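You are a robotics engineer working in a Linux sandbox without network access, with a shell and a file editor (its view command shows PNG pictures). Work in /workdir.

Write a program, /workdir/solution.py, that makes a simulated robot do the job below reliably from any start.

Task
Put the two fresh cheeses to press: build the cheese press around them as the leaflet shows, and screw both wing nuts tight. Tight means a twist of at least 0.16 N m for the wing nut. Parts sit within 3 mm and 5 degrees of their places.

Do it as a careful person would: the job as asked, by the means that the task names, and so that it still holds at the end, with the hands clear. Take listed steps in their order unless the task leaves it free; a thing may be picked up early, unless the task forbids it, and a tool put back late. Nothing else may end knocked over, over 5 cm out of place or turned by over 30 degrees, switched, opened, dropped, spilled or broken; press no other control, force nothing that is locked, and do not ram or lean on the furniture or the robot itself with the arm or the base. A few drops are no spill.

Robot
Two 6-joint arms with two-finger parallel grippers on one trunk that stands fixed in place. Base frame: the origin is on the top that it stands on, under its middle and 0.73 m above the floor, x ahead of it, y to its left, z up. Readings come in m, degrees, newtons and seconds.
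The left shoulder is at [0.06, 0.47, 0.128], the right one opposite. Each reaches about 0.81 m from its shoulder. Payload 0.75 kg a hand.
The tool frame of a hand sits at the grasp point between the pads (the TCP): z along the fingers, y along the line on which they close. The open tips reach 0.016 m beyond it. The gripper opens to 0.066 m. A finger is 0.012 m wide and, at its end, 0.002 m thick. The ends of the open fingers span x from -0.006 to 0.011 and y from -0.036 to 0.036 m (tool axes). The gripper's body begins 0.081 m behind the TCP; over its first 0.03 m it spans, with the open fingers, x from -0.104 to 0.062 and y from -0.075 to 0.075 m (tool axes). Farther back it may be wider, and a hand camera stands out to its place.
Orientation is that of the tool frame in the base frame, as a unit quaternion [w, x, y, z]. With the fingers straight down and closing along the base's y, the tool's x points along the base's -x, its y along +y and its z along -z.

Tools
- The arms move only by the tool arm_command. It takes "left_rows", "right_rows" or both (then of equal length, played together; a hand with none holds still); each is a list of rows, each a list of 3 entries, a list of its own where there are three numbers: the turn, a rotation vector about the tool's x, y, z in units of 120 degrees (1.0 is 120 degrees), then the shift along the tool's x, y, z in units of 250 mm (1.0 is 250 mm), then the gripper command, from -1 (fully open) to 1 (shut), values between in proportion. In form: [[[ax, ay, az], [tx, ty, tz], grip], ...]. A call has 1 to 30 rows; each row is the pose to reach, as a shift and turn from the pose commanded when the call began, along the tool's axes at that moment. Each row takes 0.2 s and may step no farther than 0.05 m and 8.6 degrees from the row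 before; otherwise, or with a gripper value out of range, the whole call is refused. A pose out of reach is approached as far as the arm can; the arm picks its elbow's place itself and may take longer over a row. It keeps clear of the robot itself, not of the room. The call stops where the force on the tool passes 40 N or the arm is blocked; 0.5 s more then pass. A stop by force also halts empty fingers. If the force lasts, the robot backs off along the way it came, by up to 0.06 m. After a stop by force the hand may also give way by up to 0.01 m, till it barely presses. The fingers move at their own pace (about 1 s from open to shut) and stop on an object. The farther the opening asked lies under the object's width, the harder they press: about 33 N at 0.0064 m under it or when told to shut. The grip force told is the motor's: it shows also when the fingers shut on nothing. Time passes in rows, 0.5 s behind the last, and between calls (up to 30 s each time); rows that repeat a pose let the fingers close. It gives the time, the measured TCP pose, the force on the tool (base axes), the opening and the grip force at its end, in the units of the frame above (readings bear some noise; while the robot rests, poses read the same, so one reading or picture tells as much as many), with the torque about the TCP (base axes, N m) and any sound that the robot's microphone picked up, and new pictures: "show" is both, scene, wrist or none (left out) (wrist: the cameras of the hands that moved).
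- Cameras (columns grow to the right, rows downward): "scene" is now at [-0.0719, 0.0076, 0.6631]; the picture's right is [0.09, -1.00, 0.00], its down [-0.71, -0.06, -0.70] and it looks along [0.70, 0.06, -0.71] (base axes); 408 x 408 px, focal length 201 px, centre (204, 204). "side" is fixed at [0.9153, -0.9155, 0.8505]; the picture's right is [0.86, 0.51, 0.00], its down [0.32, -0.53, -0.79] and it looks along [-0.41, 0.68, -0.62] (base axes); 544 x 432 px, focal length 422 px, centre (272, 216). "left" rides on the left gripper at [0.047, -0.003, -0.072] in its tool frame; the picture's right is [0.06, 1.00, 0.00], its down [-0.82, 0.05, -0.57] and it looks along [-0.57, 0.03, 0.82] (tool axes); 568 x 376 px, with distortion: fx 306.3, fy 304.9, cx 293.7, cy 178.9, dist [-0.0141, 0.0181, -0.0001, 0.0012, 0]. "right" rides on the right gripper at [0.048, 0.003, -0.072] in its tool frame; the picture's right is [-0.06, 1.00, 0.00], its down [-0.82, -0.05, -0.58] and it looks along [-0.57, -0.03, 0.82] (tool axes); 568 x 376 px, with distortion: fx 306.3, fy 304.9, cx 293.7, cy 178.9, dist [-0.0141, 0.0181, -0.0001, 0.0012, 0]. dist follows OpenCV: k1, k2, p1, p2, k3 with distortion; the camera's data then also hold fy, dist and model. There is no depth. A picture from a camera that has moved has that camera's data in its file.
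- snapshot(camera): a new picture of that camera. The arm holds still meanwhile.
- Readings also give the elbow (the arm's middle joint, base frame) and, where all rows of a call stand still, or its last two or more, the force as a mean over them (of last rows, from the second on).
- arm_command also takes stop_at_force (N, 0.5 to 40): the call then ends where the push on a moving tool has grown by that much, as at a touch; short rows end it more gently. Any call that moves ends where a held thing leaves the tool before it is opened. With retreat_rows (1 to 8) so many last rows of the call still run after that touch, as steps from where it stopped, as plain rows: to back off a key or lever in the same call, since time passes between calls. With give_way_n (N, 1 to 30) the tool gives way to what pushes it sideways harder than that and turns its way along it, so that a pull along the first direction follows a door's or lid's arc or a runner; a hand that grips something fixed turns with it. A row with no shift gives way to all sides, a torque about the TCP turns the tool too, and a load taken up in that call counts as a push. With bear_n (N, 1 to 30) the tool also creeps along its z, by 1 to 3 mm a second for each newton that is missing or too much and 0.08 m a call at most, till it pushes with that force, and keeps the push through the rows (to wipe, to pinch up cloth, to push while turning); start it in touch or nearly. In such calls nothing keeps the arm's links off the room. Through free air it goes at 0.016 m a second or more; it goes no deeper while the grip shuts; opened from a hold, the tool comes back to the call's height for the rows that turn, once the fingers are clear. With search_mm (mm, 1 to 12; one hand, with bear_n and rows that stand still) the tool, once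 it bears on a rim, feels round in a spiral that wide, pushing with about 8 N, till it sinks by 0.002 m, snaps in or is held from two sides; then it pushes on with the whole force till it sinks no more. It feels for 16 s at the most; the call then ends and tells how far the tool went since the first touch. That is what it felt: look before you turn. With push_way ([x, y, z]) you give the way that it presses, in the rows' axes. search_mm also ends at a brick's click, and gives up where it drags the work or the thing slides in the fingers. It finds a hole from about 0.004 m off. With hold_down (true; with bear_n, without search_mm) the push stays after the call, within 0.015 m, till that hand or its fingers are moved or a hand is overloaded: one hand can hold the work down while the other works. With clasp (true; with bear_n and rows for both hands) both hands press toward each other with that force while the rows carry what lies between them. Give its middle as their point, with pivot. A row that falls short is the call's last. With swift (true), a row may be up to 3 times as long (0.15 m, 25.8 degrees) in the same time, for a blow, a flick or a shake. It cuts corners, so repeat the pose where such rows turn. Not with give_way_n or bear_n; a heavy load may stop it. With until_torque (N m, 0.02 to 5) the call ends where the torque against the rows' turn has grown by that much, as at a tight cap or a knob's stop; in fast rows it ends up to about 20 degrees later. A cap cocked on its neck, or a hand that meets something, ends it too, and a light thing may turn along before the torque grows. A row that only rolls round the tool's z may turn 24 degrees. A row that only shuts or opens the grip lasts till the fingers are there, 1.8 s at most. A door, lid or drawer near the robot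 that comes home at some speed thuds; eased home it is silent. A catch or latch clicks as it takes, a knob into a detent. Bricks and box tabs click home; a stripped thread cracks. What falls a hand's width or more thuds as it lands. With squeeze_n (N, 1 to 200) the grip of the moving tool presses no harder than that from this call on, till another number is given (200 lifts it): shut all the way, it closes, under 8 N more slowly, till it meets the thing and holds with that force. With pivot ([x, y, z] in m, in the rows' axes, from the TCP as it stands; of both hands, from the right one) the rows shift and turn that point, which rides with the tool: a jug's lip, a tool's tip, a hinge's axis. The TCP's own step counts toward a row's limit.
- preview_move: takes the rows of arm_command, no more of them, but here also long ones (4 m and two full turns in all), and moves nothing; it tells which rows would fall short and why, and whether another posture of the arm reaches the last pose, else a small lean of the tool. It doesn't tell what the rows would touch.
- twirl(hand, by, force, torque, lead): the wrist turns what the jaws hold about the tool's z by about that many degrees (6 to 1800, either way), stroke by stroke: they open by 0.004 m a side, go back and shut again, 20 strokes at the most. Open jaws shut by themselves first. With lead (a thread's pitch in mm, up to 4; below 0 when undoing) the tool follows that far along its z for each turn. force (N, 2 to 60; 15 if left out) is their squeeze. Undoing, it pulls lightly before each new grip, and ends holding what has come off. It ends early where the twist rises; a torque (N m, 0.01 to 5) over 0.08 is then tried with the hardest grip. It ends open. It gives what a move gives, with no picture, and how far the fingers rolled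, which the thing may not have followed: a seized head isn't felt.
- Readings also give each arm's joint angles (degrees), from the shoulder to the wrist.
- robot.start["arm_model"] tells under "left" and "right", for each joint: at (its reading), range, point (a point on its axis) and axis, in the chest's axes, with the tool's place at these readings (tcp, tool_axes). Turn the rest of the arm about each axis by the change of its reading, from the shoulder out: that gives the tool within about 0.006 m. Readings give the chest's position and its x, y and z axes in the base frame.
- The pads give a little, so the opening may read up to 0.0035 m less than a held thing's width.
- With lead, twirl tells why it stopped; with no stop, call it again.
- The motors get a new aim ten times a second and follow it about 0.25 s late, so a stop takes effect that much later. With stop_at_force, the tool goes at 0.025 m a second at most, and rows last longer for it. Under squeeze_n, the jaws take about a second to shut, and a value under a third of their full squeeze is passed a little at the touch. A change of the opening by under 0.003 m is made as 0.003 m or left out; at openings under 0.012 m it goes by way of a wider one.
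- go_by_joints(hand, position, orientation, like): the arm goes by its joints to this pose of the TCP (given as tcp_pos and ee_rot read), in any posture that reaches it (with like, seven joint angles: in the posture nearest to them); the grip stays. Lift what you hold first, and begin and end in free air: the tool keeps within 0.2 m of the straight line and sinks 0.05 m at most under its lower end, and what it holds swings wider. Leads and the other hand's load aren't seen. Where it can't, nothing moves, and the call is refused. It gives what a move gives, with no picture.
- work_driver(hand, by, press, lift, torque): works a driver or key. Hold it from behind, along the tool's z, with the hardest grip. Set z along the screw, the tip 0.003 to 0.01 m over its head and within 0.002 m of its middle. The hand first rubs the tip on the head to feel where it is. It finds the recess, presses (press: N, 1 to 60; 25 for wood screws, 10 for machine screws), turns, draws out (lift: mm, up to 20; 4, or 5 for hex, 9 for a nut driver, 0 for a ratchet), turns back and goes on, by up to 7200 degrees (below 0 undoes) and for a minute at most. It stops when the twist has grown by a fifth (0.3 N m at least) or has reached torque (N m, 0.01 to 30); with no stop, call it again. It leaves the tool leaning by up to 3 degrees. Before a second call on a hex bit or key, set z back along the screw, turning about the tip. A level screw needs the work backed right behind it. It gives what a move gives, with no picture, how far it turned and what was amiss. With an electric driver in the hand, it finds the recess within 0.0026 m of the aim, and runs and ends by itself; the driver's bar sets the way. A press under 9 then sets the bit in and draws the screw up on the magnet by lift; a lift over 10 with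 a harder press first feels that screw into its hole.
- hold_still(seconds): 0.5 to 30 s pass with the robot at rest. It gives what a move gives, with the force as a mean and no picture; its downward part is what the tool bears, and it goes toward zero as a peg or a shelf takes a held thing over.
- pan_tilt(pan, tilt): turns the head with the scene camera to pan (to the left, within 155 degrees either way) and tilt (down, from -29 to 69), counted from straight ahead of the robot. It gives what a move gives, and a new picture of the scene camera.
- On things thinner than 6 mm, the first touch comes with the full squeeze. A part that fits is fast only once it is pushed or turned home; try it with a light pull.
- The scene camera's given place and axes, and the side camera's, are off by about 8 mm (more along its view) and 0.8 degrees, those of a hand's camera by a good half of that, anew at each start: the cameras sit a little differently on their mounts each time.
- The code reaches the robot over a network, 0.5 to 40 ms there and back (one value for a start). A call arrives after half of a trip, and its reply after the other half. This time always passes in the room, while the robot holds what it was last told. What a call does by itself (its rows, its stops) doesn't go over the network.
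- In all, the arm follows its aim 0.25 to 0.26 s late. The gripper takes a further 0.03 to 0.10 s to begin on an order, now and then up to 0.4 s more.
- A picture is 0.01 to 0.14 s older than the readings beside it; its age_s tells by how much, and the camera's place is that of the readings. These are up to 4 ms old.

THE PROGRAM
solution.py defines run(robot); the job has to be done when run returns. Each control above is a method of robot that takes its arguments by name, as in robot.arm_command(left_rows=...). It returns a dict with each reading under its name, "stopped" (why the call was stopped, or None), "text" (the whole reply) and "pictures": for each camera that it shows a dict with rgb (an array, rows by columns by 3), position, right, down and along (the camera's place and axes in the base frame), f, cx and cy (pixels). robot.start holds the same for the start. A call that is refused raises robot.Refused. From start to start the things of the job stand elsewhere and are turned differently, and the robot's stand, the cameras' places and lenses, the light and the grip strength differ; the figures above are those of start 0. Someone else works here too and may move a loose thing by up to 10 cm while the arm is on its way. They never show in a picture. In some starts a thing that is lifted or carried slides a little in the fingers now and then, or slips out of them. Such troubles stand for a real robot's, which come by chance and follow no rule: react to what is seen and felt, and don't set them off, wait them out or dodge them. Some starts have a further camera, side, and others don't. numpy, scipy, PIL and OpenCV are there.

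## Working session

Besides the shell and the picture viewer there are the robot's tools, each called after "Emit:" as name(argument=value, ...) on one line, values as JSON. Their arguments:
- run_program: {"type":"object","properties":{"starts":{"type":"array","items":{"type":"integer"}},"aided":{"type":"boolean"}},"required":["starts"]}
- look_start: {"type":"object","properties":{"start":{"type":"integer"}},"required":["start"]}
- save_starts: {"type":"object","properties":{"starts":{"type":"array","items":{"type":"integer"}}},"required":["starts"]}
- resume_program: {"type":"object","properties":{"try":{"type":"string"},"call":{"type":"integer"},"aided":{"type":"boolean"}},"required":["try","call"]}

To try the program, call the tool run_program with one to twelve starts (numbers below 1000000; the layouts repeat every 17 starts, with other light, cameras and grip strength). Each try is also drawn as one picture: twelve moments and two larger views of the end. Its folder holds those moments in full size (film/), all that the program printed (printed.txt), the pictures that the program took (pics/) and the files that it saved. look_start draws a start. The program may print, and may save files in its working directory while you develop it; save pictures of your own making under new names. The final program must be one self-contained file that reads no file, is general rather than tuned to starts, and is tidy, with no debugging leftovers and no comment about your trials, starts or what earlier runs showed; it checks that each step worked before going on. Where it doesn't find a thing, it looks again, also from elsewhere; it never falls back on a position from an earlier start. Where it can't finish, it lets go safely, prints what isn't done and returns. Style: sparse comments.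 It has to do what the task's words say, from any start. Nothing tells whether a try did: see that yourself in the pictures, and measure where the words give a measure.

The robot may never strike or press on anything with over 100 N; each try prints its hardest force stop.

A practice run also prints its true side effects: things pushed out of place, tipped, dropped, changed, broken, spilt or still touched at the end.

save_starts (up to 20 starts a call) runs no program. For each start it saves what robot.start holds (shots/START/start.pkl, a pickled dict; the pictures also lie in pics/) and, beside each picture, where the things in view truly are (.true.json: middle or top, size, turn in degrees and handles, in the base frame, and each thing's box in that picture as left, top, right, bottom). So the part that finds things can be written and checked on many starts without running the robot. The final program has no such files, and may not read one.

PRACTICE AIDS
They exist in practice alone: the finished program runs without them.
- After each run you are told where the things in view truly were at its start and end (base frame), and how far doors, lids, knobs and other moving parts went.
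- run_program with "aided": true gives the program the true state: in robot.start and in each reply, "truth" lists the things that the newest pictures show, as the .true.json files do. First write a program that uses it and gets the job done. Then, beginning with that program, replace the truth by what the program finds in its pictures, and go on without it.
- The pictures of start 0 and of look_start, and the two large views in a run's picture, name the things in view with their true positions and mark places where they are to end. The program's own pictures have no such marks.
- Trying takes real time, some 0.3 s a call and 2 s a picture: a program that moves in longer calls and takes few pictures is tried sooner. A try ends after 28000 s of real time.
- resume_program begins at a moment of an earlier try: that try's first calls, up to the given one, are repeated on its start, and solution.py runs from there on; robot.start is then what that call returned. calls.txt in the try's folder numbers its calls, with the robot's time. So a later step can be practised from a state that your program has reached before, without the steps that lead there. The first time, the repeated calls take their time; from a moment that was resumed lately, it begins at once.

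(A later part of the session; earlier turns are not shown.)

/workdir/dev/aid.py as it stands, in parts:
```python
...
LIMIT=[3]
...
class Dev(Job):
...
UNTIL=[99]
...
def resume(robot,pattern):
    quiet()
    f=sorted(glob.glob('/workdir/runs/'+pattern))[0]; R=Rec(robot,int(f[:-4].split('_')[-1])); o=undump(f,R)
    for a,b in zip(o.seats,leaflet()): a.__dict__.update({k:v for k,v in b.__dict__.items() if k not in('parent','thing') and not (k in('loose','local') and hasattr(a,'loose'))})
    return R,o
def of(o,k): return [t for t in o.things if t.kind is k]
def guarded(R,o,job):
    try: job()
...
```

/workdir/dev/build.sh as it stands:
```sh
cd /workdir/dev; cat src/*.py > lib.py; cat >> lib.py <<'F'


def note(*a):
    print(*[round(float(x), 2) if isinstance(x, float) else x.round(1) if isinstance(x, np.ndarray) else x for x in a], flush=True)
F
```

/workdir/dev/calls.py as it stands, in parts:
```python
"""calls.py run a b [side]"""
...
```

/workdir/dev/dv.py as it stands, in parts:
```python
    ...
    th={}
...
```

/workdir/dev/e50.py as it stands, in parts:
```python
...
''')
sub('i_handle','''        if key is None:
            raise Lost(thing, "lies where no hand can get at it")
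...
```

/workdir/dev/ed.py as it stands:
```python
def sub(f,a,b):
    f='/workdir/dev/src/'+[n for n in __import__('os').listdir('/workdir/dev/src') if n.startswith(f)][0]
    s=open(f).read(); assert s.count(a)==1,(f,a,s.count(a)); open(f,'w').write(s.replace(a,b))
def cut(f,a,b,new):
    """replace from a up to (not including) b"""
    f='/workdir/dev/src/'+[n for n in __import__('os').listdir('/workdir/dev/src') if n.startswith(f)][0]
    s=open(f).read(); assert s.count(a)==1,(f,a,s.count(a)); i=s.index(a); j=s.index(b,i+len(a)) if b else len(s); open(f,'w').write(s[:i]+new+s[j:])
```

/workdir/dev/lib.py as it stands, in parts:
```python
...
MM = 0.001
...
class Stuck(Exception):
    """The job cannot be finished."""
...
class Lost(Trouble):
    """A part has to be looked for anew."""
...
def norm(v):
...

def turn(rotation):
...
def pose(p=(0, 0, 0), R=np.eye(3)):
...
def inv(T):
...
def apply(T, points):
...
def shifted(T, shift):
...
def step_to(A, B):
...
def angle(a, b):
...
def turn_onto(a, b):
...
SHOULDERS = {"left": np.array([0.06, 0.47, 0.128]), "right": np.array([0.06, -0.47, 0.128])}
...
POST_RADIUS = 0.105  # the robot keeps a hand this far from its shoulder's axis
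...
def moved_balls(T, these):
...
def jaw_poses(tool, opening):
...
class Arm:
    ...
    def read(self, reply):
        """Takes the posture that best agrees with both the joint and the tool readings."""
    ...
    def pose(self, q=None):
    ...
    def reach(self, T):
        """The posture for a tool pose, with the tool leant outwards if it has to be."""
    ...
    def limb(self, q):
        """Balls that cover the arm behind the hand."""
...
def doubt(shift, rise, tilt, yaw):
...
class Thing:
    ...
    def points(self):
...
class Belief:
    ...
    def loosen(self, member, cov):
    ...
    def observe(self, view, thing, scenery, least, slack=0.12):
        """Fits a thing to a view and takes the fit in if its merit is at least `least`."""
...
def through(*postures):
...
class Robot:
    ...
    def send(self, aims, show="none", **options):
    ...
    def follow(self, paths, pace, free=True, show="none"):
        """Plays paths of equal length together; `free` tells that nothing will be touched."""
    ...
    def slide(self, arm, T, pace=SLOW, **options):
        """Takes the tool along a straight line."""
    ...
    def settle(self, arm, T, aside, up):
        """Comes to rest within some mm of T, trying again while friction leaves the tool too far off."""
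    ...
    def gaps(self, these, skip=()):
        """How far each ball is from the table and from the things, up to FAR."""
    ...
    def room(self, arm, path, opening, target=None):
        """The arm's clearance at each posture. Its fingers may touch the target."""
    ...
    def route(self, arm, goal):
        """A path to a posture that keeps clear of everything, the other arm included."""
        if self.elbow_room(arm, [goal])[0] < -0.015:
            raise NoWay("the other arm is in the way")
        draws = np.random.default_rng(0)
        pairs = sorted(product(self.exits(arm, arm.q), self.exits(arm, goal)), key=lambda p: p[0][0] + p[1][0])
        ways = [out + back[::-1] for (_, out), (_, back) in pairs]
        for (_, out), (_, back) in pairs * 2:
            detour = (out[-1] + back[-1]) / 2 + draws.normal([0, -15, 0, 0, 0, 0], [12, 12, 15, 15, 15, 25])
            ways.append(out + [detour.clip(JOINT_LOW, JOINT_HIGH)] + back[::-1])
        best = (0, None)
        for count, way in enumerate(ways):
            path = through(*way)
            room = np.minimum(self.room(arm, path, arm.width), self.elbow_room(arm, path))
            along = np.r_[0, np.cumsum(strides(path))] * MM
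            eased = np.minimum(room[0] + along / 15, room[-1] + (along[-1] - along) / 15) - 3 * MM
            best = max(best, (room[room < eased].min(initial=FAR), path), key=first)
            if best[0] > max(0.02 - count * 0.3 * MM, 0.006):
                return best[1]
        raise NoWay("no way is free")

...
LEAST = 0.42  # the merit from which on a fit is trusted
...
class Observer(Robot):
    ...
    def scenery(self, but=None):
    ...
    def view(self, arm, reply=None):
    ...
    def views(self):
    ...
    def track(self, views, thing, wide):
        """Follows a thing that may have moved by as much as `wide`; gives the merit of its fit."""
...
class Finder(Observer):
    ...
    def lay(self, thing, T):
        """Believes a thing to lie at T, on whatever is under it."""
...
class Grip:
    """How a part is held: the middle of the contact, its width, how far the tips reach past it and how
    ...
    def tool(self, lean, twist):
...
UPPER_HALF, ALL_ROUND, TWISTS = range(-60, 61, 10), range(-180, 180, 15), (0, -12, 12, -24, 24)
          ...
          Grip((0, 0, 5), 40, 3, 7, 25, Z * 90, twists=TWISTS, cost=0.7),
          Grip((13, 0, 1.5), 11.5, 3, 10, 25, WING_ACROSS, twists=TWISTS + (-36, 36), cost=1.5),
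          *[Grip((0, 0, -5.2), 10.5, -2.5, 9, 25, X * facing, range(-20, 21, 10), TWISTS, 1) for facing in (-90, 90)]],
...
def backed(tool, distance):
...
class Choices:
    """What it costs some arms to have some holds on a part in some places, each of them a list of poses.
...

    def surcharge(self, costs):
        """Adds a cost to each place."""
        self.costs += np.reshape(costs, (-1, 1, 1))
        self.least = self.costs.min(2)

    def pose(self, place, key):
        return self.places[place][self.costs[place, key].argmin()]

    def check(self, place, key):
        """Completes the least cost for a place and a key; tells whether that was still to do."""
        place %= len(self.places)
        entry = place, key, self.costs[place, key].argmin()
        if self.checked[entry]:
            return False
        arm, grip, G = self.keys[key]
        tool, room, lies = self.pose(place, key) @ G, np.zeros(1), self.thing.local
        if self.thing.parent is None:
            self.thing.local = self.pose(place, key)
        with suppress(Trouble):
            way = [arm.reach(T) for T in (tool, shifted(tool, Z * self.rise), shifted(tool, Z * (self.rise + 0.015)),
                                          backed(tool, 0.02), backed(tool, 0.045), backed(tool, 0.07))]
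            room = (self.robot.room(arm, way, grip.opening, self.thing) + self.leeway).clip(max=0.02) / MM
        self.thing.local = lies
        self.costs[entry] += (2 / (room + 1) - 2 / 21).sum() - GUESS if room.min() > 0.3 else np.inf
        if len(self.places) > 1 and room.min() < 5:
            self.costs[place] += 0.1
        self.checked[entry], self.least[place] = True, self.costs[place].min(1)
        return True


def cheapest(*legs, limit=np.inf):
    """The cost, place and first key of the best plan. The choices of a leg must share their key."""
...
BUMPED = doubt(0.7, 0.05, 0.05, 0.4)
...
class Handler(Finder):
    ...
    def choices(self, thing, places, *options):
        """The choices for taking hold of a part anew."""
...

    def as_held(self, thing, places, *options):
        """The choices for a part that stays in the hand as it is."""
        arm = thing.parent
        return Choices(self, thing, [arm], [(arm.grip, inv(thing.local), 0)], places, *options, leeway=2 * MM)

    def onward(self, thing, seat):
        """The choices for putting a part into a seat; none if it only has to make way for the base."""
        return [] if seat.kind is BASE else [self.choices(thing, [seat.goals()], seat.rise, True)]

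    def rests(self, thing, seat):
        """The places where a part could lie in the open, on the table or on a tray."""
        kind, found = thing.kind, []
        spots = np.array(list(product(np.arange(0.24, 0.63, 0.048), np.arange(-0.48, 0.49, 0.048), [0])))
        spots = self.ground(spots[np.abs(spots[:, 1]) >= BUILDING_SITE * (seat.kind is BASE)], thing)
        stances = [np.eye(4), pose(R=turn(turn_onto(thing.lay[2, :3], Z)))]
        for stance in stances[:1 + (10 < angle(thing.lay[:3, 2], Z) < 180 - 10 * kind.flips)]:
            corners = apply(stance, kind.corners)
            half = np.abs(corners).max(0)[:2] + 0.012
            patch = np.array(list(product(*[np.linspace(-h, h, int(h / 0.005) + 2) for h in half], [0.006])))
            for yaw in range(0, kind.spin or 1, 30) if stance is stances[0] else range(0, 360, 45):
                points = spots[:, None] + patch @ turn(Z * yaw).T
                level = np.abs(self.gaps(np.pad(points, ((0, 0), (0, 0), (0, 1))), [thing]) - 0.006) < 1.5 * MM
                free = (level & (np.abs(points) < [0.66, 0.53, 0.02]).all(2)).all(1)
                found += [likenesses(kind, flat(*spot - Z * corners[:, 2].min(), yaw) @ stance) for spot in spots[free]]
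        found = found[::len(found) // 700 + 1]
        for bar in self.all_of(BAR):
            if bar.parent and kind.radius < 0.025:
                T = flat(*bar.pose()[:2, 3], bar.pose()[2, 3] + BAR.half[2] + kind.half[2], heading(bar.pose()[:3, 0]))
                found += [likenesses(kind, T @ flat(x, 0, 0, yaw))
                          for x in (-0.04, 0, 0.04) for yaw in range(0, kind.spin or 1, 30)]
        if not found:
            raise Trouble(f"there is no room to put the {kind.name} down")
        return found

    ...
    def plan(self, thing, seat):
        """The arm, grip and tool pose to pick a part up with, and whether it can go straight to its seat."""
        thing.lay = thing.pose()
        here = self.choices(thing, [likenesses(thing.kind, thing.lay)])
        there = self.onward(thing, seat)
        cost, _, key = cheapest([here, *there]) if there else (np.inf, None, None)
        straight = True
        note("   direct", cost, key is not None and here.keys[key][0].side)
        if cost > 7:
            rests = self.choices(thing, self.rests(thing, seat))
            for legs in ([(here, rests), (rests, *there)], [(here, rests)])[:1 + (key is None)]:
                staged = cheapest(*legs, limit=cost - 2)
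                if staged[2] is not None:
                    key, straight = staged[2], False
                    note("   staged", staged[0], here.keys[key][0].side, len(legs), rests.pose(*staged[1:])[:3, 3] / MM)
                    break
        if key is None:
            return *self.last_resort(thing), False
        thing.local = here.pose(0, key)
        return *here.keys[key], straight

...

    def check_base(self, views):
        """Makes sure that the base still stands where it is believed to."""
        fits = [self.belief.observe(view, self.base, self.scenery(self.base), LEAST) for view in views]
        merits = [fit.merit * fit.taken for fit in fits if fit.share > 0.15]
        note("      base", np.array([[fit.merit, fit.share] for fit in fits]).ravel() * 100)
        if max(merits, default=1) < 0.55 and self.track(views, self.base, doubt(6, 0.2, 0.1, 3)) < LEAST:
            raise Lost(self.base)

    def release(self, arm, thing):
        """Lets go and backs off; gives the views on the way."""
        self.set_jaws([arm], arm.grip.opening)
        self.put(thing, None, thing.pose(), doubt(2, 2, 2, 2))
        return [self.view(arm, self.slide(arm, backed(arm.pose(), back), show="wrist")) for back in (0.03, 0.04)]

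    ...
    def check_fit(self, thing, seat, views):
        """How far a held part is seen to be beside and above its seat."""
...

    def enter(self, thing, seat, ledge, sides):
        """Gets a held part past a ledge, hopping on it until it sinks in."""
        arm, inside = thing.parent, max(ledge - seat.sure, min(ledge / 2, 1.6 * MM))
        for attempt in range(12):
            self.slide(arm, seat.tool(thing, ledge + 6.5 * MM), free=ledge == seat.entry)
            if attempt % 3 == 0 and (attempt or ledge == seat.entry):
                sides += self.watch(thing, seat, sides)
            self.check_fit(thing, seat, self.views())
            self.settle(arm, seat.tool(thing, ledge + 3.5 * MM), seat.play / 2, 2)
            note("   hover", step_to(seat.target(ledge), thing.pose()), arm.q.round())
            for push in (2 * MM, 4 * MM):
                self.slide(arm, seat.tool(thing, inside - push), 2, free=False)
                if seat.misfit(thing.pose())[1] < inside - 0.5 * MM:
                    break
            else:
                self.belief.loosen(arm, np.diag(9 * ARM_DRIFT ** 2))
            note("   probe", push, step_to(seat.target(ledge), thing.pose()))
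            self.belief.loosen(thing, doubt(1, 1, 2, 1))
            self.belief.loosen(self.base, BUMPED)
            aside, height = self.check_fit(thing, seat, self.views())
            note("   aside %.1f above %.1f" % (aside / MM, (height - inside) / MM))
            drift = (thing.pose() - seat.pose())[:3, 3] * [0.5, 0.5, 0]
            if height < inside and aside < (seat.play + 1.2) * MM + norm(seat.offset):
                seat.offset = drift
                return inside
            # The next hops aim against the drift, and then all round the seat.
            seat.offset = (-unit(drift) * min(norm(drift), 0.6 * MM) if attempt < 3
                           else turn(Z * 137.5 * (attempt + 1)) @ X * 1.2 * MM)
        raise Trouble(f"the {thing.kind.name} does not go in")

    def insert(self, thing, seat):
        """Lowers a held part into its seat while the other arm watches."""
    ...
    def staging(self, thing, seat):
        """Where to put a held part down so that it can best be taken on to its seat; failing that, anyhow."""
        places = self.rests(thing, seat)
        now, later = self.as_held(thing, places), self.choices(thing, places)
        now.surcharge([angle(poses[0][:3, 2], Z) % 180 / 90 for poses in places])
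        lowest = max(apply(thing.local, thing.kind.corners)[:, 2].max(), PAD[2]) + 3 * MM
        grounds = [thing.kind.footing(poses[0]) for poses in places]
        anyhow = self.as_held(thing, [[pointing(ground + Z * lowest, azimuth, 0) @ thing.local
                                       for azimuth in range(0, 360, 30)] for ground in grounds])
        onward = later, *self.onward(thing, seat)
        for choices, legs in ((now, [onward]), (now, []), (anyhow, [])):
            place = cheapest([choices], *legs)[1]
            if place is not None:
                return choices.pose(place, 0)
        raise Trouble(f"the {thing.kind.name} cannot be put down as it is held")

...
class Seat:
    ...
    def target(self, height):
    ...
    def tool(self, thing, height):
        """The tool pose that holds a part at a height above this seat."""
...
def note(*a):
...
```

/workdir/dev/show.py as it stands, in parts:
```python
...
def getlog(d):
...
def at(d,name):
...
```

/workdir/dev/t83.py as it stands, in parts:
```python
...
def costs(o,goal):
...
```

```bash
cd /workdir/dev; export OMP_NUM_THREADS=1; python calls.py 051*147 370 386 r "press base" "press bar" | cut -c1-220; python calls.py 051*147 398 430 r "press base" "press bar" | cut -c1-220; sed -n '/== 8 bar call 393/,+40p' ../runs/051_start147/notes.txt | cut -c1-120
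```

```text
370 arm 5 t912 [370.2 -35.3 149.3] [ 49  25  72  15  69 137] w29.7 g24 [-0.  1. -1.]  ([367, -28, 80], 0) ([367, -27, 140], 0)
371 arm 5 t913 [369.9 -35.5 147.2] [ 49  25  72  15  69 137] w29.7 g25 [ 0.  0. -2.]  ([367, -28, 80], 0) ([367, -27, 137], 1)
372 arm 5 t915 [370.1 -35.1 147.7] [ 49  25  72  15  69 137] w29.7 g24 [ 0.  1. -1.]  ([367, -28, 80], 0) ([367, -27, 138], 1)
373 arm 7 t917 [370.3 -35.2 144.7] [ 49  25  73  15  68 136] w29.7 g24 [-1. -4.  8.]  ([367, -28, 80], 0) ([367, -27, 135], 0)
374 arm 7 t918 [370.2 -35.3 144.6] [ 49  25  73  16  68 136] w29.7 g24 [-2. -5. 10.]  ([367, -28, 80], 0) ([367, -27, 135], 0)
375 arm 1 t919 [370.2 -35.2 144.6] [ 49  25  73  16  68 136] w29.7 g24 [-1. -5. 10.]  ([367, -28, 80], 0) ([367, -27, 135], 0)
376 arm 3 t922 [370.4 -35.2 144.7] [ 49  25  73  16  68 136] w29.7 g24 [-1. -4. 10.]  ([367, -28, 80], 0) ([367, -27, 135], 0)
377 go_ 0 t922 [370.4 -35.1 144.6] [ 49  25  73  16  67 136] w29.7 g24 [-1. -5. 10.]  ([367, -27, 80], 0) ([367, -27, 135], 0)
379 arm 10 t929 [370.1 -35.5 218.4] [ 49  24  60  14  81 140] w29.7 g24 [-3. -3. -2.]  ([367, -27, 80], 0) ([367, -27, 209], 0)
380 go_ 0 t930 [369.7 -36.1 218. ] [ 49  24  60  14  81 140] w29.7 g24 [ 2.  2. -1.]  ([367, -27, 80], 0) ([367, -28, 208], 0)
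381 arm 20 t935 [ 270.5 -481.7   55.5] [ -4  -6 134   2  69  -1] w37.8 g24 [21.  1. -1.]  ([348, -49, 80], 0) ([274, -486, 43], 9)
382 arm 3 t936 [ 270.5 -481.5   55.3] [ -4  -6 134   2  69  -1] w37.8 g24 [21.  2. -1.]  ([348, -49, 80], 0) ([274, -486, 43], 9)
383 go_ 0 t937 [ 270.4 -481.5   55.3] [ -4  -6 134   2  69  -1] w37.8 g23 [20.  1. -2.]  ([348, -49, 80], 0) ([274, -486, 43], 9)
385 arm 3 t940 [ 252.3 -482.3   52.1] [ -4  -5 135   2  71  -3] w49.7 g0 [ 1. -1. -0.]  ([348, -49, 80], 0) ([282, -486, 9], 0)
386 arm 6 t942 [ 263.6 -482.7   81.6] [ -4  -8 131   2  78  -3] w49.7 g0 [-0. -0. -2.]  ([348, -49, 80], 0) ([282, -486, 9], 0)
398 arm 7 t976 [ 293.  -490.4   20.5] [-12   5 130  10  65  15] w49.7 g0 [ 1.  0. -1.]  ([348, -49, 80], 0) ([282, -486, 9], 0)
399 arm 3 t978 [ 292.5 -490.4   20.7] [-11   5 130  10  65  16] w29.7 g24 [ 1. -1.  1.]  ([348, -49, 80], 0) ([283, -486, 9], 0)
400 arm 7 t980 [ 292.1 -491.1   37. ] [-12   3 129   9  68  16] w29.7 g24 [-0.  0. -2.]  ([348, -49, 80], 0) ([282, -486, 25], 1)
401 arm 7 t982 [ 292.6 -491.7   67.5] [-12  -1 127   9  75  17] w29.7 g24 [-1.  1. -1.]  ([348, -49, 80], 0) ([283, -487, 56], 1)
402 arm 23 t988 [367.1 -36.5 202.4] [ 49  25  63  15  79 139] w29.7 g24 [-0.  0. -1.]  ([348, -49, 80], 0) ([364, -29, 191], 1)
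403 arm 8 t991 [355.9 -21.4 184.7] [ 52  24  67  11  73 150] w29.7 g24 [ 1.  1. -1.]  ([348, -49, 80], 0) ([354, -14, 174], 0)
404 arm 0 t995 [355.1 -21.9 184.9] [ 52  24  67  11  74 150] w29.7 g24 [-1.  1. -2.]  ([348, -49, 80], 0) ([353, -14, 174], 1)
405 arm 1 t996 [355.1 -21.9 185.1] [ 52  24  67  12  74 150] w29.7 g24 [ 0.  1. -1.]  ([348, -49, 80], 0) ([353, -14, 174], 1)
406 arm 5 t998 [353.1 -21.  184.5] [ 53  24  67  12  74 150] w29.7 g24 [-1.  0. -2.]  ([348, -49, 80], 0) ([351, -14, 173], 1)
407 arm 5 t1000 [354.9 -21.7 183.5] [ 52  24  67  11  73 150] w29.7 g24 [ 0.  1. -0.]  ([348, -49, 80], 0) ([353, -14, 172], 0)
408 arm 8 t1002 [356.  -20.7 175.5] [ 52  24  69  12  71 150] w29.7 g24 [0. 0. 2.]  ([348, -49, 80], 0) ([354, -13, 165], 5)
409 arm 1 t1003 [356.  -20.7 175.4] [ 52  24  69  12  71 150] w29.7 g25 [1. 0. 2.]  ([348, -49, 80], 0) ([354, -13, 164], 5)
410 arm 7 t1006 [354.  -19.9 186.9] [ 53  28  59   9  82 152] w29.7 g24 [-1. -1. -2.]  ([348, -49, 80], 0) ([352, -13, 175], 1)
411 arm 1 t1007 [354.2 -19.8 187. ] [ 53  28  59   9  82 152] w29.7 g24 [-1. -1. -2.]  ([348, -49, 80], 0) ([352, -13, 176], 1)
412 arm 5 t1010 [354.2 -19.1 186. ] [ 53  28  59   9  82 152] w29.7 g24 [-0. -0. -1.]  ([348, -49, 80], 0) ([352, -13, 175], 0)
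413 arm 8 t1012 [355.  -17.1 180.3] [ 53  28  60   9  80 152] w29.7 g24 [1. 1. 1.]  ([348, -49, 80], 0) ([353, -10, 169], 1)
414 arm 6 t1014 [355.5 -17.  177.5] [ 53  28  61   9  79 152] w29.7 g24 [-1. -0.  2.]  ([348, -49, 80], 0) ([353, -10, 166], 4)
415 arm 1 t1015 [355.5 -17.  177.3] [ 53  28  61   9  79 152] w29.7 g24 [-1.  0.  3.]  ([348, -49, 80], 0) ([353, -10, 166], 4)
416 arm 6 t1019 [354.6 -15.9 190.8] [ 54  32  52   7  88 154] w29.7 g24 [ 0. -1. -0.]  ([348, -49, 80], 0) ([352, -10, 179], 1)
417 arm 1 t1019 [354.7 -15.8 190.9] [ 54  32  52   7  88 154] w29.7 g24 [-1. -0. -1.]  ([348, -49, 80], 0) ([352, -10, 179], 1)
418 arm 5 t1023 [354.3 -17.  185.3] [ 54  33  51   7  90 154] w29.7 g24 [-2. -2. -2.]  ([348, -49, 80], 0) ([352, -11, 173], 1)
419 arm 5 t1024 [354.2 -15.9 184.2] [ 54  33  51   7  89 154] w29.7 g24 [ 2.  2. -0.]  ([348, -49, 80], 0) ([352, -10, 172], 1)
420 arm 7 t1026 [354.3 -15.5 180.8] [ 54  32  53   7  87 154] w29.7 g24 [ 1.  0. -0.]  ([348, -49, 80], 0) ([352, -10, 169], 1)
421 arm 6 t1028 [354.  -16.3 177.2] [ 54  32  54   7  87 154] w29.7 g24 [-1. -1.  1.]  ([348, -49, 80], 0) ([351, -10, 165], 4)
422 arm 1 t1029 [354.  -16.3 177.1] [ 54  32  54   7  87 154] w29.7 g24 [ 1. -2.  1.]  ([348, -49, 80], 0) ([351, -10, 165], 4)
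423 arm 6 t1033 [353.9 -15.6 189.9] [ 55  38  41   5  98 155] w29.7 g24 [-0. -1. -1.]  ([348, -49, 80], 0) ([352, -10, 178], 1)
424 arm 0 t1038 [354.  -15.3 190.2] [ 55  38  41   5  98 155] w29.7 g24 [-0.  0. -1.]  ([348, -49, 80], 0) ([352, -10, 178], 1)
425 arm 1 t1039 [354.  -15.3 190.2] [ 55  38  41   5  98 155] w29.7 g24 [ 0.  0. -1.]  ([348, -49, 80], 0) ([352, -10, 178], 1)
426 arm 5 t1042 [355.2 -15.7 185.6] [ 55  37  44   4  96 155] w29.7 g24 [-1. -2. -2.]  ([348, -49, 80], 0) ([353, -11, 174], 1)
427 arm 5 t1043 [353.5 -15.  185.7] [ 56  37  44   4  96 155] w29.7 g24 [ 1.  1. -1.]  ([348, -49, 80], 0) ([351, -10, 174], 1)
428 arm 5 t1045 [354.6 -14.8 182.7] [ 56  37  44   4  95 155] w29.7 g23 [ 2.  3. -0.]  ([348, -49, 80], 0) ([352, -10, 171], 1)
429 arm 5 t1046 [354.6 -15.1 184.1] [ 55  37  44   4  95 155] w29.7 g24 [ 2.  2. -0.]  ([348, -49, 80], 0) ([352, -10, 172], 1)
430 arm 5 t1048 [355.4 -15.7 183.9] [ 55  37  44   4  95 155] w29.7 g24 [2. 2. 0.]  ([348, -49, 80], 0) ([353, -11, 172], 1)
== 8 bar call 393
   inspect 0.96 1
   direct 1.49 right
   approach 0.98 [ 0.  -0.2  0.1 -0.  -0.  -0. ]
   approach 0.98 [ 0.  -0.2  0.1 -0.1 -0.1 -0. ]
   width 29.7
   hold 0.93 1
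   picked [-0.3  0.1  0.7  0.3 -0.1 -0. ]
   hold 0.82 1
      base [23.7 16.6]
      shifted press base [19.2 30.4 89.9] [-13.2  14.5  -0.1   0.    0.   -8. ]
      base [33.4 51.6 88.9 15.4]
      shifted bar [73.3 80.1 79.9] [ 0.1  2.1  3.   0.4 -0.3  0.1]
   hold 0.74 2
      look [ 0.6 -0.5 73.3 -0.1  0.1 -0.3]
   hover [ 0.4 -0.3  3.3 -0.1 -0.1  0. ] [ 52.  24.  67.  11.  73. 150.]
   probe 0.0 [ 1.5  0.8 -4.7  0.3 -0.4 -0.3]
      base [30.3 46.3 87.5 15.1]
   hold 0.84 2
      look [ 1.4 -0.3 63.1  5.  -1.2 -0.3]
   aside 1.7 above 8.3
      base [24.6 44.8 88.  14.8]
   hold 0.81 2
      look [-0.8 -0.6 73.8  0.3 -0.  -0. ]
   hover [-0.8 -0.   4.2 -0.  -0.1 -0. ] [ 53.  28.  59.   9.  82. 152.]
   probe 0.0 [ 0.6  2.3 -4.1  0.7 -0.4  0. ]
      base [29.  43.4 86.4 14.8]
   hold 0.83 2
      look [ 1.1  0.1 63.8  3.9 -0.9  0.1]
   aside 1.2 above 6.7
      base [27.2 45.1 89.7 14.5]
   hold 0.78 2
      look [ 0.2  0.3 77.   1.2 -0.5 -0.1]
   hover [-0.4 -0.   1.7  0.   0.1 -0. ] [ 54.  33.  51.   7.  89. 154.]
   probe 0.0 [-0.5 -0.4 -5.2  0.3 -0.2 -0.2]
      base [28.5 43.4 86.9 14.2]
   hold 0.85 2
      look [-0.3  0.  63.1  4.4 -0.9 -0.3]
   aside 0.7 above 7.0
      base [60.6 50.8 86.6 13.6]
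   hold 0.84 2
```

```bash
cd /workdir/dev; export OMP_NUM_THREADS=1; sed -n 373,386p ../runs/051_start149/notes.txt | cut -c1-120; cat > t91.py <<'F'
from show import *
d=glob.glob('/workdir/runs/051*149')[0]; log=getlog(d); o=at(d,'state_13_417*'); o0=at(d,'state_13_400*')
for t,t0 in zip(o.things,o0.things):
    if t.kind is BASE: t.local=t0.local
n=min(of(o,NUT),key=lambda t:-t.pose()[2,3]); a=o.right
qs=[]
for i in (413,414,415,416,417):
    a.read(log[i]['r']); qs.append(a.q)
for q in through(*qs[2:]):
    T=a.pose(q); parts={'limb':a.limb(q),'palm':moved_balls(T,PALM_BALLS),'fing':np.vstack([moved_balls(T@J,FINGER_BALLS) for J in jaw_poses(np.eye(4),.0212)])}
    print((T[:3,3]*1000).round(),'%.1f'%(o.room(a,[q],.0212,n)[0]/MM),{k:(round(o.gaps(b,[n]).min()/MM,1),(apply(inv(T),b[o.gaps(b,[n]).argmin(),:3])*1000).round().tolist()) for k,b in parts.items()})
for t in o.things:
    if t.kind in (COLLAR,): print(t.kind.name,(apply(inv(a.pose(qs[3])),t.pose()[:3,3])*1000).round())
F
python t91.py; cat > t92.py <<'F'
import glob,re,numpy as np
W=[]
for f in sorted(glob.glob('/workdir/runs/04[8]*/notes.txt')+glob.glob('/workdir/runs/051*/notes.txt')):
    w=[]
    for l in open(f):
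        if l.startswith('      base ['):
            v=np.array(l[l.index('[')+1:l.index(']')].split(),float).reshape(-1,2)
            if len(v) and v[:,1].max()>15: w.append((v[:,0]*v[:,1]).sum()/v[:,1].sum())
    print(f[14:26],len(w),np.sort(w)[:8].round(),np.median(w).round())
F
python t92.py
```

```text
== 13 wing nut call 400
   inspect 0.47 1
   direct 15.8 right
   staged 10.09 right 2 [ 528.  -432.    20.3]
   approach 0.55 [ 0.  0.  0.  0. -0. -0.]
   approach 0.50 [ 0.   0.   0.   0.  -0.1  0. ]
   width 10.4
   hold 0.48 1
   picked [ 1.   0.4  1.5 -6.4 -5.3 -1.1]
   hold 0.48 1
   set down 0.51 [395.9  17.8 120.1] [-0.6 -0.6 -0.  -4.9  2.2 -0.6]
   took 73s cpu 12s
== 13 wing nut call 417
      shifted wing nut [ 5.4 65.2 85.2] [  2.2 -18.6  -0.5   3.8  -2.7  -6. ]
[414.   7. 133.] 4.7 {'limb': (np.float64(13.2), [0.0, -0.0, -145.0]), 'palm': (np.float64(16.5), [63.0, -11.0, -80.0]), 'fing': (np.float64(4.7), [8.0, -12.0, 16.0])}
[415.   1. 136.] 6.9 {'limb': (np.float64(16.8), [0.0, 0.0, -145.0]), 'palm': (np.float64(11.2), [50.0, 11.0, -90.0]), 'fing': (np.float64(6.9), [8.0, -12.0, 16.0])}
[415.  -5. 140.] 2.2 {'limb': (np.float64(20.4), [0.0, 0.0, -145.0]), 'palm': (np.float64(5.2), [56.0, 11.0, -85.0]), 'fing': (np.float64(10.3), [8.0, -12.0, 16.0])}
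[415. -11. 143.] -3.3 {'limb': (np.float64(24.0), [0.0, 0.0, -145.0]), 'palm': (np.float64(-0.3), [63.0, 11.0, -80.0]), 'fing': (np.float64(13.7), [8.0, -12.0, 16.0])}
[419. -20. 148.] -4.5 {'limb': (np.float64(29.2), [0.0, 0.0, -145.0]), 'palm': (np.float64(-1.5), [63.0, 11.0, -80.0]), 'fing': (np.float64(18.7), [8.0, -12.0, 16.0])}
[423. -28. 153.] -2.7 {'limb': (np.float64(30.0), [-0.0, 0.0, -145.0]), 'palm': (np.float64(0.3), [59.0, 11.0, -75.0]), 'fing': (np.float64(19.5), [20.0, 27.0, -54.0])}
[427. -37. 158.] 1.5 {'limb': (np.float64(30.0), [0.0, 0.0, -145.0]), 'palm': (np.float64(4.5), [54.0, 11.0, -71.0]), 'fing': (np.float64(15.9), [20.0, 27.0, -54.0])}
[430. -46. 163.] 5.7 {'limb': (np.float64(30.0), [0.0, 0.0, -145.0]), 'palm': (np.float64(8.7), [50.0, 11.0, -66.0]), 'fing': (np.float64(18.6), [20.0, 27.0, -54.0])}
collar [ 70.   6. -88.]
collar [-46.  23.  78.]
048_start136 75 [67. 69. 71. 72. 73. 73. 73. 73.] 78.0
048_start137 56 [71. 72. 75. 75. 75. 76. 76. 78.] 82.0
048_start138 66 [68. 68. 70. 71. 71. 71. 72. 72.] 81.0
048_start139 59 [70. 74. 74. 74. 74. 74. 75. 75.] 82.0
048_start140 58 [68. 71. 73. 75. 75. 76. 76. 77.] 81.0
048_start142 66 [71. 72. 72. 74. 77. 78. 78. 78.] 85.0
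048_start144 64 [67. 68. 69. 70. 72. 73. 74. 76.] 82.0
048_start145 58 [68. 69. 69. 71. 71. 71. 72. 73.] 79.0
051_start141 57 [70. 73. 73. 73. 73. 75. 75. 76.] 82.0
051_start143 59 [65. 66. 67. 67. 72. 72. 75. 75.] 80.0
051_start146 65 [64. 65. 65. 68. 68. 70. 70. 71.] 82.0
051_start147 113 [24. 40. 41. 42. 42. 43. 43. 44.] 78.0
051_start148 58 [56. 62. 63. 65. 66. 66. 68. 70.] 76.0
051_start149 65 [46. 72. 73. 75. 75. 75. 75. 76.] 80.0
051_start150 66 [71. 73. 73. 73. 73. 74. 74. 74.] 81.0
051_start151 55 [64. 70. 72. 72. 73. 73. 74. 74.] 80.0
051_start152 64 [70. 71. 71. 71. 71. 72. 73. 73.] 80.0
```

```bash
cd /workdir/dev; cat > e51.py <<'F'
from ed import *
# upside-down nuts
sub('i_grip','''          Grip((13, 0, 1.5),''','''          Grip((0, 0, 3.5), 40, 2.5, 10, 25, Z * 90, range(120, 241, 10), TWISTS, 1),
          Grip((13, 0, 1.5),''')
sub('i_grip','''            way = [arm.reach(T) for T in (tool, shifted(tool, Z * self.rise), shifted(tool, Z * (self.rise + 0.015)),
                                          backed(tool, 0.02), backed(tool, 0.045), backed(tool, 0.07))]
''','''            way = ([arm.reach(shifted(tool, Z * rise)) for rise in (0, self.rise, self.rise + 0.015)]
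                   + [arm.reach(backed(tool, back)) for back in (0.017, 0.033, 0.05, 0.07)])
''')
cut('i_handle','    def as_held(','    def onward(','''    def as_held(self, thing, places, *options, leeway=2 * MM):
        """The choices for a part that stays in the hand as it is."""
        arm = thing.parent
        return Choices(self, thing, [arm], [(arm.grip, inv(thing.local), 0)], places, *options, leeway=leeway)

''')
sub('i_handle','''        stances = [np.eye(4), pose(R=turn(turn_onto(thing.lay[2, :3], Z)))]
        for stance in stances[:1 + (10 < angle(thing.lay[:3, 2], Z) < 180 - 10 * kind.flips)]:
''','''        stances, tilt = [np.eye(4)], angle(thing.lay[:3, 2], Z)
        if 10 < tilt < 180 - 10 * kind.flips:
            stances.append(pose(R=turn(turn_onto(thing.lay[2, :3], Z))))
        if tilt > 135 and not kind.flips:
            stances += [pose(R=turn(X * halfway)) for halfway in kind.tilts[1:2]]
        for stance in stances:
''')
sub('i_handle','''                free = (level & (np.abs(points) < [0.66, 0.53, 0.02]).all(2)).all(1)
''','''                posts = np.linalg.norm(np.abs(points[..., :2]) - SHOULDERS["left"][:2], axis=2) - POST_RADIUS
                free = (level & (posts > 0.02) & (np.abs(points) < [0.66, 0.53, 0.02]).all(2)).all(1)
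''')
cut('i_handle','''            rests = self.choices(thing, self.rests(thing, seat))''','''        if key is None:
            return *self.last''','''            rests = self.choices(thing, self.rests(thing, seat))
            staged = cheapest((here, rests), (rests, *there), limit=cost - 2)
            if staged[2] is None and key is None:
                rests.favour_upright()
                staged = cheapest((here, rests))
            if staged[2] is not None:
                key, straight = staged[2], False
                note("   staged", staged[0], here.keys[key][0].side, rests.pose(*staged[1:])[:3, 3] / MM)
''')
cut('i_grip','    def surcharge(','    def pose(self, place, key)','''    def favour_upright(self):
        self.costs += np.reshape([(angle(poses[0][:3, 2], Z) / 90) ** 2 for poses in self.places], (-1, 1, 1))
        self.least = self.costs.min(2)

''')
sub('i_handle','''        now, later = self.as_held(thing, places), self.choices(thing, places)
        now.surcharge([angle(poses[0][:3, 2], Z) % 180 / 90 for poses in places])
''','''        now, later = self.as_held(thing, places, leeway=0), self.choices(thing, places)
        now.favour_upright()
''')
sub('i_handle','''        for choices, legs in ((now, [onward]), (now, []), (anyhow, [])):''','''        for choices, legs in ((now, [onward]), (now, [[later]]), (now, []), (anyhow, [])):''')
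cut('i_handle','    def check_base(','    def release(','''    def check_base(self, views):
        """Makes sure that the base still stands where it is believed to."""
        def agrees(least):
            fits = [self.belief.observe(view, self.base, self.scenery(self.base), LEAST) for view in views]
            note("      base", np.array([[fit.merit * fit.taken, fit.share] for fit in fits]).ravel() * 100)
            return (all(fit.share < 0.15 for fit in fits)
                    or sum(fit.share * (fit.merit * fit.taken - least) for fit in fits) > 0)
        if not agrees(0.55):
            self.track(views, self.base, doubt(6, 0.2, 0.1, 3))
            if not agrees(0.48):
                raise Lost(self.base)

''')
sub('g_','''            eased = np.minimum(room[0] + along / 15, room[-1] + (along[-1] - along) / 15) - 3 * MM
''','''            eased = np.min([np.minimum(tight + far / 5, max(tight, 0) + far / 15) - 3 * MM
                            for tight, far in ((room[0], along), (room[-1], along[-1] - along))], axis=0)
''')
F
python e51.py; bash build.sh; cd ..; cat > solution.py <<'F'
import sys; sys.path.insert(0,'/workdir/dev')
from aid import *
def truth(reply):
    for t in reply.get('truth') or []:
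        if t['name']=='press bar': return round(t['centre'][2]*1000), t.get('tilt')
def run(robot):
    R,o=resume(robot,'051_start147/state_8_244*')
    orig=Dev.enter; rng=np.random.default_rng(0)
    def enter(s,thing,seat,ledge,sides):
        if ledge==seat.entry: return orig(s,thing,seat,ledge,sides)
        arm=thing.parent; inside=ledge-seat.sure
        for k in range(36):
            mode=k%4; seat.offset=np.zeros(3)
            s.slide(arm, seat.tool(thing, ledge + 6.5 * MM), free=False)
            s.check_fit(thing, seat, s.views())
            s.settle(arm, seat.tool(thing, ledge + 3.5 * MM), seat.play / 2, 2)
            hov=step_to(seat.target(ledge), thing.pose())
            def circ(hs,r): return [arm.reach(shifted(seat.tool(thing,h),turn(Z*a)@X*r)) for h,a in zip(hs,np.arange(len(hs))*60+k*50)]
            if mode==0: s.slide(arm, seat.tool(thing, inside - 2*MM), 2, free=False)
            if mode==1:
                s.slide(arm, seat.tool(thing, inside - 2*MM), 2, free=False)
                s.follow({arm:circ([inside-2*MM]*12,1.5*MM)+[arm.reach(seat.tool(thing,inside-2*MM))]},2,free=False)
            if mode==2:
                s.follow({arm:circ(np.linspace(ledge+2*MM,inside-2*MM,18),1*MM)+[arm.reach(seat.tool(thing,inside-2*MM))]},2,free=False)
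            if mode==3:
                s.follow({arm:circ(np.linspace(ledge+1*MM,inside-1*MM,18),2*MM)+[arm.reach(seat.tool(thing,inside-1*MM))]},2,free=False)
            pr=step_to(seat.target(ledge), thing.pose())
            s.belief.loosen(thing, doubt(1, 1, 2, 1)); s.belief.loosen(s.base, BUMPED)
            reply=s.send({a:[a.aim] for a in s.arms},show='wrist'); V=[s.view(a,reply) for a in s.arms]
            aside,height=s.check_fit(thing,seat,V)
            B=[np.round(np.array(t['centre'][:2])*1000) for t in reply['truth'] if 'base' in t['name']]
            print('EXP',mode,hov.round(1),pr.round(1),'above %.1f'%((height-inside)/MM),truth(reply),B,reply['right_force'])
        raise Stuck('done')
    Dev.enter=enter
    guarded(R,o,o.build)
F
```

```text
(no output)
```

Emit:
resume_program(try="051_start147", call=244, aided=true)

```text
start 147: the program ran to its end; ended at 1202 s after 262 calls; force stops 0; side effects: cp bar is still touched; picture: runs/055_start147/film.png
truly, at the start (base frame, m): cheese press base middle [0.494, -0.031, 0.08], turned 174.0 degrees; whey pan middle [0.47, -0.395, 0.019], turned -180.0 degrees; press bar middle [0.521, -0.238, 0.019], turned -17.0 degrees; cheese hoop middle [0.646, 0.196, 0.034], turned 128.0 degrees; fresh cheese middle [0.516, 0.207, 0.025], turned 137.0 degrees; cheese follower middle [0.44, 0.153, 0.028], turned 167.0 degrees; press spring middle [0.639, -0.314, 0.025], turned -145.0 degrees; spring collar middle [0.616, -0.484, 0.005], turned -43.0 degrees; cheese hoop middle [0.626, 0.35, 0.034], turned -5.0 degrees; fresh cheese middle [0.399, 0.35, 0.025], turned -180.0 degrees; cheese follower middle [0.355, 0.273, 0.024], turned -1.0 degrees; press spring middle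 [0.465, -0.495, 0.009], turned 0.0 degrees; spring collar middle [0.39, -0.316, 0.015], turned 119.0 degrees; wing nut middle [0.626, -0.397, 0.018], turned 135.0 degrees; wing nut middle [0.593, -0.338, 0.021], turned 90.0 degrees; leaflet middle [0.179, -0.071, 0.133], turned 90.0 degrees
truly, at the end (base frame, m): cheese press base middle [0.369, -0.027, 0.08], turned 92.0 degrees; whey pan middle [0.368, -0.027, 0.027], turned 92.0 degrees; press bar middle [0.369, -0.027, 0.132], turned 92.0 degrees; cheese hoop middle [0.369, -0.067, 0.046], turned 128.0 degrees; fresh cheese middle [0.369, -0.066, 0.041], turned 152.0 degrees; cheese follower middle [0.368, -0.067, 0.074], turned -149.0 degrees; press spring middle [0.639, -0.314, 0.025], turned -145.0 degrees; spring collar middle [0.616, -0.484, 0.005], turned -43.0 degrees; cheese hoop middle [0.367, 0.012, 0.046], turned 52.0 degrees; fresh cheese middle [0.369, 0.012, 0.041], turned -53.0 degrees; cheese follower middle [0.367, 0.011, 0.074], turned 160.0 degrees; press spring middle [0.465, -0.495, 0.009], turned 0.0 degrees; spring collar middle [0.39, -0.316, 0.015], turned 119.0 degrees; wing nut middle [0.625, -0.395, 0.018], turned 135.0 degrees; wing nut middle [0.593, -0.338, 0.021], turned 90.0 degrees; leaflet middle [0.179, -0.071, 0.133], turned 90.0 degrees
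```

```bash
cd /workdir/runs; grep -E "EXP|TROUBLE|RECOVER|CRASH" 055_start147/notes.txt | sort -s -k2,2 | sed 's/array//' | cut -c1-170
```

```text
EXP 0 [ 0.5  0.1  3.8  0.2 -0.2  0. ] [-0.2 -0.3 -7.8  0.1 -0.  -0.1] above -5.2 (127, 0) [([365., -30.])] [0.5, 0.1, 0.1]
EXP 0 [ 0.1  0.1  3.6  0.1 -0.2  0.1] [ 0.1  0.3 -4.4  0.2 -0.2  0. ] above 3.4 (131, 2) [([365., -30.])] [-0.4, -1.2, 2.0]
EXP 0 [ 0.  -0.3  2.  -0.3 -0.  -0. ] [-0.2  0.3 -5.7 -0.4  0.2  0.3] above 0.2 (129, 2) [([365., -30.])] [-0.7, -0.9, 1.1]
EXP 0 [-0.   0.1  2.1 -0.1 -0.1  0.1] [-0.4 -0.1 -4.4  0.3 -0.1  0.3] above 3.3 (131, 2) [([364., -30.])] [-1.4, 0.5, 2.0]
EXP 0 [-0.1  0.2  3.7  0.  -0.2  0.1] [ 0.3  0.8 -0.3  0.7  0.  -0.1] above 2.7 (135, 0) [([365., -30.])] [-3.2, -5.2, 9.1]
EXP 0 [ 0.2  0.3  3.2 -0.1  0.1 -0. ] [-0.2  0.2 -3.8  0.1 -0.2 -0.1] above 3.1 (131, 2) [([366., -30.])] [-0.4, -0.7, 1.6]
EXP 0 [ 0.2 -0.1  3.1  0.  -0.1 -0.1] [-0.3  0.7 -2.2  0.5 -0.2 -0.3] above 3.4 (133, 1) [([366., -29.])] [-1.0, -1.1, 0.8]
EXP 0 [-0.1 -0.1  3.7 -0.1 -0.1 -0.1] [ 0.4  0.5 -0.3  0.4 -0.1 -0.1] above 2.9 (135, 0) [([367., -28.])] [-2.4, -2.9, 4.5]
EXP 0 [ 0.2 -0.1  4.1 -0.1 -0.3  0. ] [ 0.3  0.6 -0.5  0.3 -0.2 -0.1] above 2.8 (135, 0) [([368., -28.])] [-2.8, -5.1, 5.9]
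EXP 1 [ 0.1 -0.3  1.2 -0.2  0.2 -0.1] [-0.4 -0.6 -5.5 -0.1  0.1  0.2] above -2.3 (129, 0) [([365., -30.])] [1.0, 0.8, 0.6]
EXP 1 [-0.1  0.1  2.3 -0.1 -0.  -0.1] [-0.2  0.4 -5.8 -0.1 -0.  -0. ] above 2.5 (129, 3) [([365., -30.])] [-0.4, -0.1, -0.8]
EXP 1 [-0.5  0.   3.6 -0.1  0.2  0.1] [-0.6 -0.  -6.4 -0.3 -0.2  0.6] above 0.4 (129, 2) [([365., -30.])] [2.1, 2.4, -1.4]
EXP 1 [ 0.1 -0.   4.3  0.1  0.   0. ] [-0.3  0.6 -5.   0.3 -0.3  0.1] above 3.3 (130, 3) [([364., -30.])] [-3.5, -1.0, -0.4]
EXP 1 [-0.2  0.5  4.3  0.2  0.   0. ] [-0.1  0.7 -5.4 -0.1  0.1 -0.1] above -1.9 (130, 0) [([365., -30.])] [1.0, 1.2, -2.3]
EXP 1 [-0.2 -0.5  1.4 -0.4  0.2  0.1] [-0.4  0.9 -5.   0.1 -0.1 -0.4] above -1.6 (130, 0) [([366., -30.])] [-2.7, -3.6, -0.8]
EXP 1 [-0.3  0.   2.1 -0.1  0.1 -0.1] [-0.1  0.3 -7.4 -0.1  0.  -0. ] above -2.7 (128, 1) [([366., -29.])] [0.1, 0.9, -1.5]
EXP 1 [ 0.  -0.4  3.1 -0.1 -0.2  0. ] [-0.4  0.  -5.4 -0.1 -0.2  0.4] above 0.3 (130, 1) [([367., -28.])] [-1.9, -2.6, -0.5]
EXP 1 [ 0.2  0.5  2.1 -0.1 -0.1 -0. ] [-0.8 -0.6 -4.3  0.1 -0.2 -0.2] above -0.8 (131, 0) [([368., -28.])] [1.3, 5.1, -2.6]
EXP 2 [-0.1 -0.2  3.4 -0.  -0.1  0. ] [-0.8 -0.4 -0.6  0.4 -0.1  0.3] above 2.9 (135, 0) [([365., -30.])] [0.5, 1.1, -0.2]
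EXP 2 [ 0.1 -0.2  3.4 -0.1 -0.   0.1] [-0.   0.4 -5.7  0.1  0.   0.3] above 0.9 (129, 2) [([365., -30.])] [-4.2, -4.3, -1.5]
EXP 2 [ 0.4  0.1  4.8  0.1 -0.  -0.1] [-0.4 -0.5 -5.5  0.   0.1  0.2] above 0.4 (130, 1) [([365., -30.])] [0.8, 1.7, -1.9]
EXP 2 [-0.1  0.   2.5 -0.2  0.1  0.2] [-0.   0.9 -1.   0.3 -0.1  0.2] above 2.4 (134, 0) [([365., -30.])] [-2.7, -4.9, 1.4]
EXP 2 [-0.1 -0.   4.5  0.1 -0.   0.1] [ 0.7  1.2 -0.2  0.4 -0.5 -0. ] above 3.0 (135, 0) [([365., -30.])] [0.7, 2.0, 0.8]
EXP 2 [-0.3  0.2  3.2  0.1 -0.1  0.3] [ 0.7  0.8 -1.6  0.5 -0.3 -0.2] above 3.2 (133, 1) [([366., -29.])] [-5.9, -6.2, 2.6]
EXP 2 [ 0.4  0.1  2.6  0.  -0.2 -0.1] [ 0.1  0.9 -0.3  0.4 -0.4 -0. ] above 3.0 (135, 0) [([366., -29.])] [-0.3, 1.7, -0.4]
EXP 2 [ 0.3  0.2  4.1  0.1 -0.1 -0. ] [-0.2  0.3 -2.3  0.3 -0.6  0. ] above 1.1 (133, 1) [([368., -28.])] [2.4, 2.1, -0.7]
EXP 2 [-0.4  0.1  2.7 -0.1 -0.1 -0.1] [ 0.5  0.7 -0.4  0.5  0.   0.1] above 2.7 (135, 0) [([368., -27.])] [-6.1, -7.1, 2.9]
EXP 3 [0.3 0.1 4.6 0.2 0.  0.1] [ 0.3 -0.4 -3.6  0.2 -0.2 -0.1] above -0.5 (132, 0) [([365., -30.])] [0.3, 1.7, -2.1]
EXP 3 [-0.1  0.4  4.1 -0.   0.   0.2] [-1.1  0.  -5.7  0.2 -0.  -0.1] above -2.7 (129, 0) [([365., -30.])] [-1.2, -2.7, -0.5]
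EXP 3 [ 0.1  0.3  2.1 -0.1  0.2 -0. ] [-0.8 -0.5 -5.4 -0.1  0.1  0.2] above -0.9 (130, 1) [([365., -30.])] [2.6, 3.8, -4.2]
EXP 3 [ 0.4  0.   5.1 -0.  -0.2  0. ] [-0.7  0.2 -4.2  0.2  0.  -0. ] above -0.5 (131, 0) [([365., -30.])] [1.7, 0.7, -0.9]
EXP 3 [ 0.4 -0.3  1.8 -0.2  0.1 -0.2] [-0.7 -0.3 -4.3 -0.1  0.   0.1] above -0.2 (131, 1) [([366., -30.])] [-1.6, -1.6, -0.9]
EXP 3 [-0.   0.3  4.  -0.  -0.1  0.1] [ 0.1 -0.1 -4.6 -0.   0.3 -0.2] above -1.3 (131, 0) [([366., -29.])] [2.1, 2.1, -1.4]
EXP 3 [-0.2 -0.1  2.5 -0.1  0.1 -0.1] [ 0.2 -0.1 -3.9 -0.  -0.2  0.3] above -0.7 (132, 0) [([367., -29.])] [-1.8, -0.5, -0.9]
EXP 3 [ 0.2  0.3  3.5  0.1 -0.1 -0. ] [ 0.2  0.7 -4.  -0.2  0.1  0.1] above -0.3 (131, 0) [([368., -28.])] [0.5, -1.1, -1.9]
EXP 3 [-0.1 -0.1  3.5 -0.1 -0.1  0. ] [ 0.2  0.4 -3.7  0.2 -0.2 -0. ] above -0.5 (132, 0) [([369., -27.])] [-1.4, -3.1, -0.6]
TROUBLE done
```

```bash
cd /workdir/dev; cat > e52.py <<'F'
from ed import *
sub('i_handle','''                self.slide(arm, seat.tool(thing, inside - push), 2, free=False)
''','''                self.probe(thing, seat, ledge, inside - push)
''')
sub('i_handle','''    def enter(self, thing, seat, ledge, sides):
''','''    def probe(self, thing, seat, ledge, height):
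        """Lowers a held part slowly; once it is on the rods, in small circles that slip it off their shoulders."""
        arm, end = thing.parent, seat.tool(thing, height)
        if ledge == seat.entry:
            self.slide(arm, end, 2, free=False)
        else:
            helix = [shifted(seat.tool(thing, h), turn(Z * 60 * k) @ X * 2 * MM)
                     for k, h in enumerate(np.linspace(ledge + MM, height, 18))]
            self.follow({arm: [arm.reach(T) for T in helix + [end]]}, 2, free=False)

    def enter(self, thing, seat, ledge, sides):
''')
F
python e52.py; bash build.sh; grep -n "def probe" lib.py; cd ..; cat > solution.py <<'F'
import sys; sys.path.insert(0,'/workdir/dev')
from aid import *
def run(robot):
    LIMIT[0]=20
    n=int(os.getcwd().split('start')[-1])
    if n==147: UNTIL[0]=9
    R,o=resume(robot,{147:'051_start147/state_8_244*',152:'054_start152/state_14_608*'}[n])
    guarded(R,o,o.build)
F
```

```text
1741:    def probe(self, thing, seat, ledge, height):
```

Emit:
resume_program(try="051_start147", call=244, aided=true)

```text
start 147: the program ran to its end; ended at 757 s after 39 calls; force stops 0; side effects: none; picture: runs/056_start147/film.png
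truly, at the start (base frame, m): cheese press base middle [0.494, -0.031, 0.08], turned 174.0 degrees; whey pan middle [0.47, -0.395, 0.019], turned -180.0 degrees; press bar middle [0.521, -0.238, 0.019], turned -17.0 degrees; cheese hoop middle [0.646, 0.196, 0.034], turned 128.0 degrees; fresh cheese middle [0.516, 0.207, 0.025], turned 137.0 degrees; cheese follower middle [0.44, 0.153, 0.028], turned 167.0 degrees; press spring middle [0.639, -0.314, 0.025], turned -145.0 degrees; spring collar middle [0.616, -0.484, 0.005], turned -43.0 degrees; cheese hoop middle [0.626, 0.35, 0.034], turned -5.0 degrees; fresh cheese middle [0.399, 0.35, 0.025], turned -180.0 degrees; cheese follower middle [0.355, 0.273, 0.024], turned -1.0 degrees; press spring middle [0.465, -0.495, 0.009], turned 0.0 degrees; spring collar middle [0.39, -0.316, 0.015], turned 119.0 degrees; wing nut middle [0.626, -0.397, 0.018], turned 135.0 degrees; wing nut middle [0.593, -0.338, 0.021], turned 90.0 degrees; leaflet middle [0.179, -0.071, 0.133], turned 90.0 degrees
truly, at the end (base frame, m): cheese press base middle [0.365, -0.03, 0.08], turned 90.0 degrees; whey pan middle [0.365, -0.029, 0.027], turned 90.0 degrees; press bar middle [0.366, -0.029, 0.101], turned 90.0 degrees; cheese hoop middle [0.364, -0.069, 0.046], turned 126.0 degrees; cheese follower middle [0.363, -0.069, 0.074], turned -151.0 degrees; press spring middle [0.639, -0.314, 0.025], turned -145.0 degrees; spring collar middle [0.616, -0.484, 0.005], turned -43.0 degrees; cheese hoop middle [0.365, 0.01, 0.046], turned 50.0 degrees; fresh cheese middle [0.366, 0.009, 0.041], turned -55.0 degrees; cheese follower middle [0.364, 0.009, 0.074], turned 159.0 degrees; press spring middle [0.465, -0.495, 0.009],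 turned 0.0 degrees; spring collar middle [0.39, -0.316, 0.015], turned 119.0 degrees; wing nut middle [0.625, -0.395, 0.018], turned 135.0 degrees; wing nut middle [0.593, -0.338, 0.021], turned 90.0 degrees; leaflet middle [0.179, -0.071, 0.133], turned 90.0 degrees; cheese hoop board middle [0.523, 0.252, 0.005], turned 97.0 degrees
```

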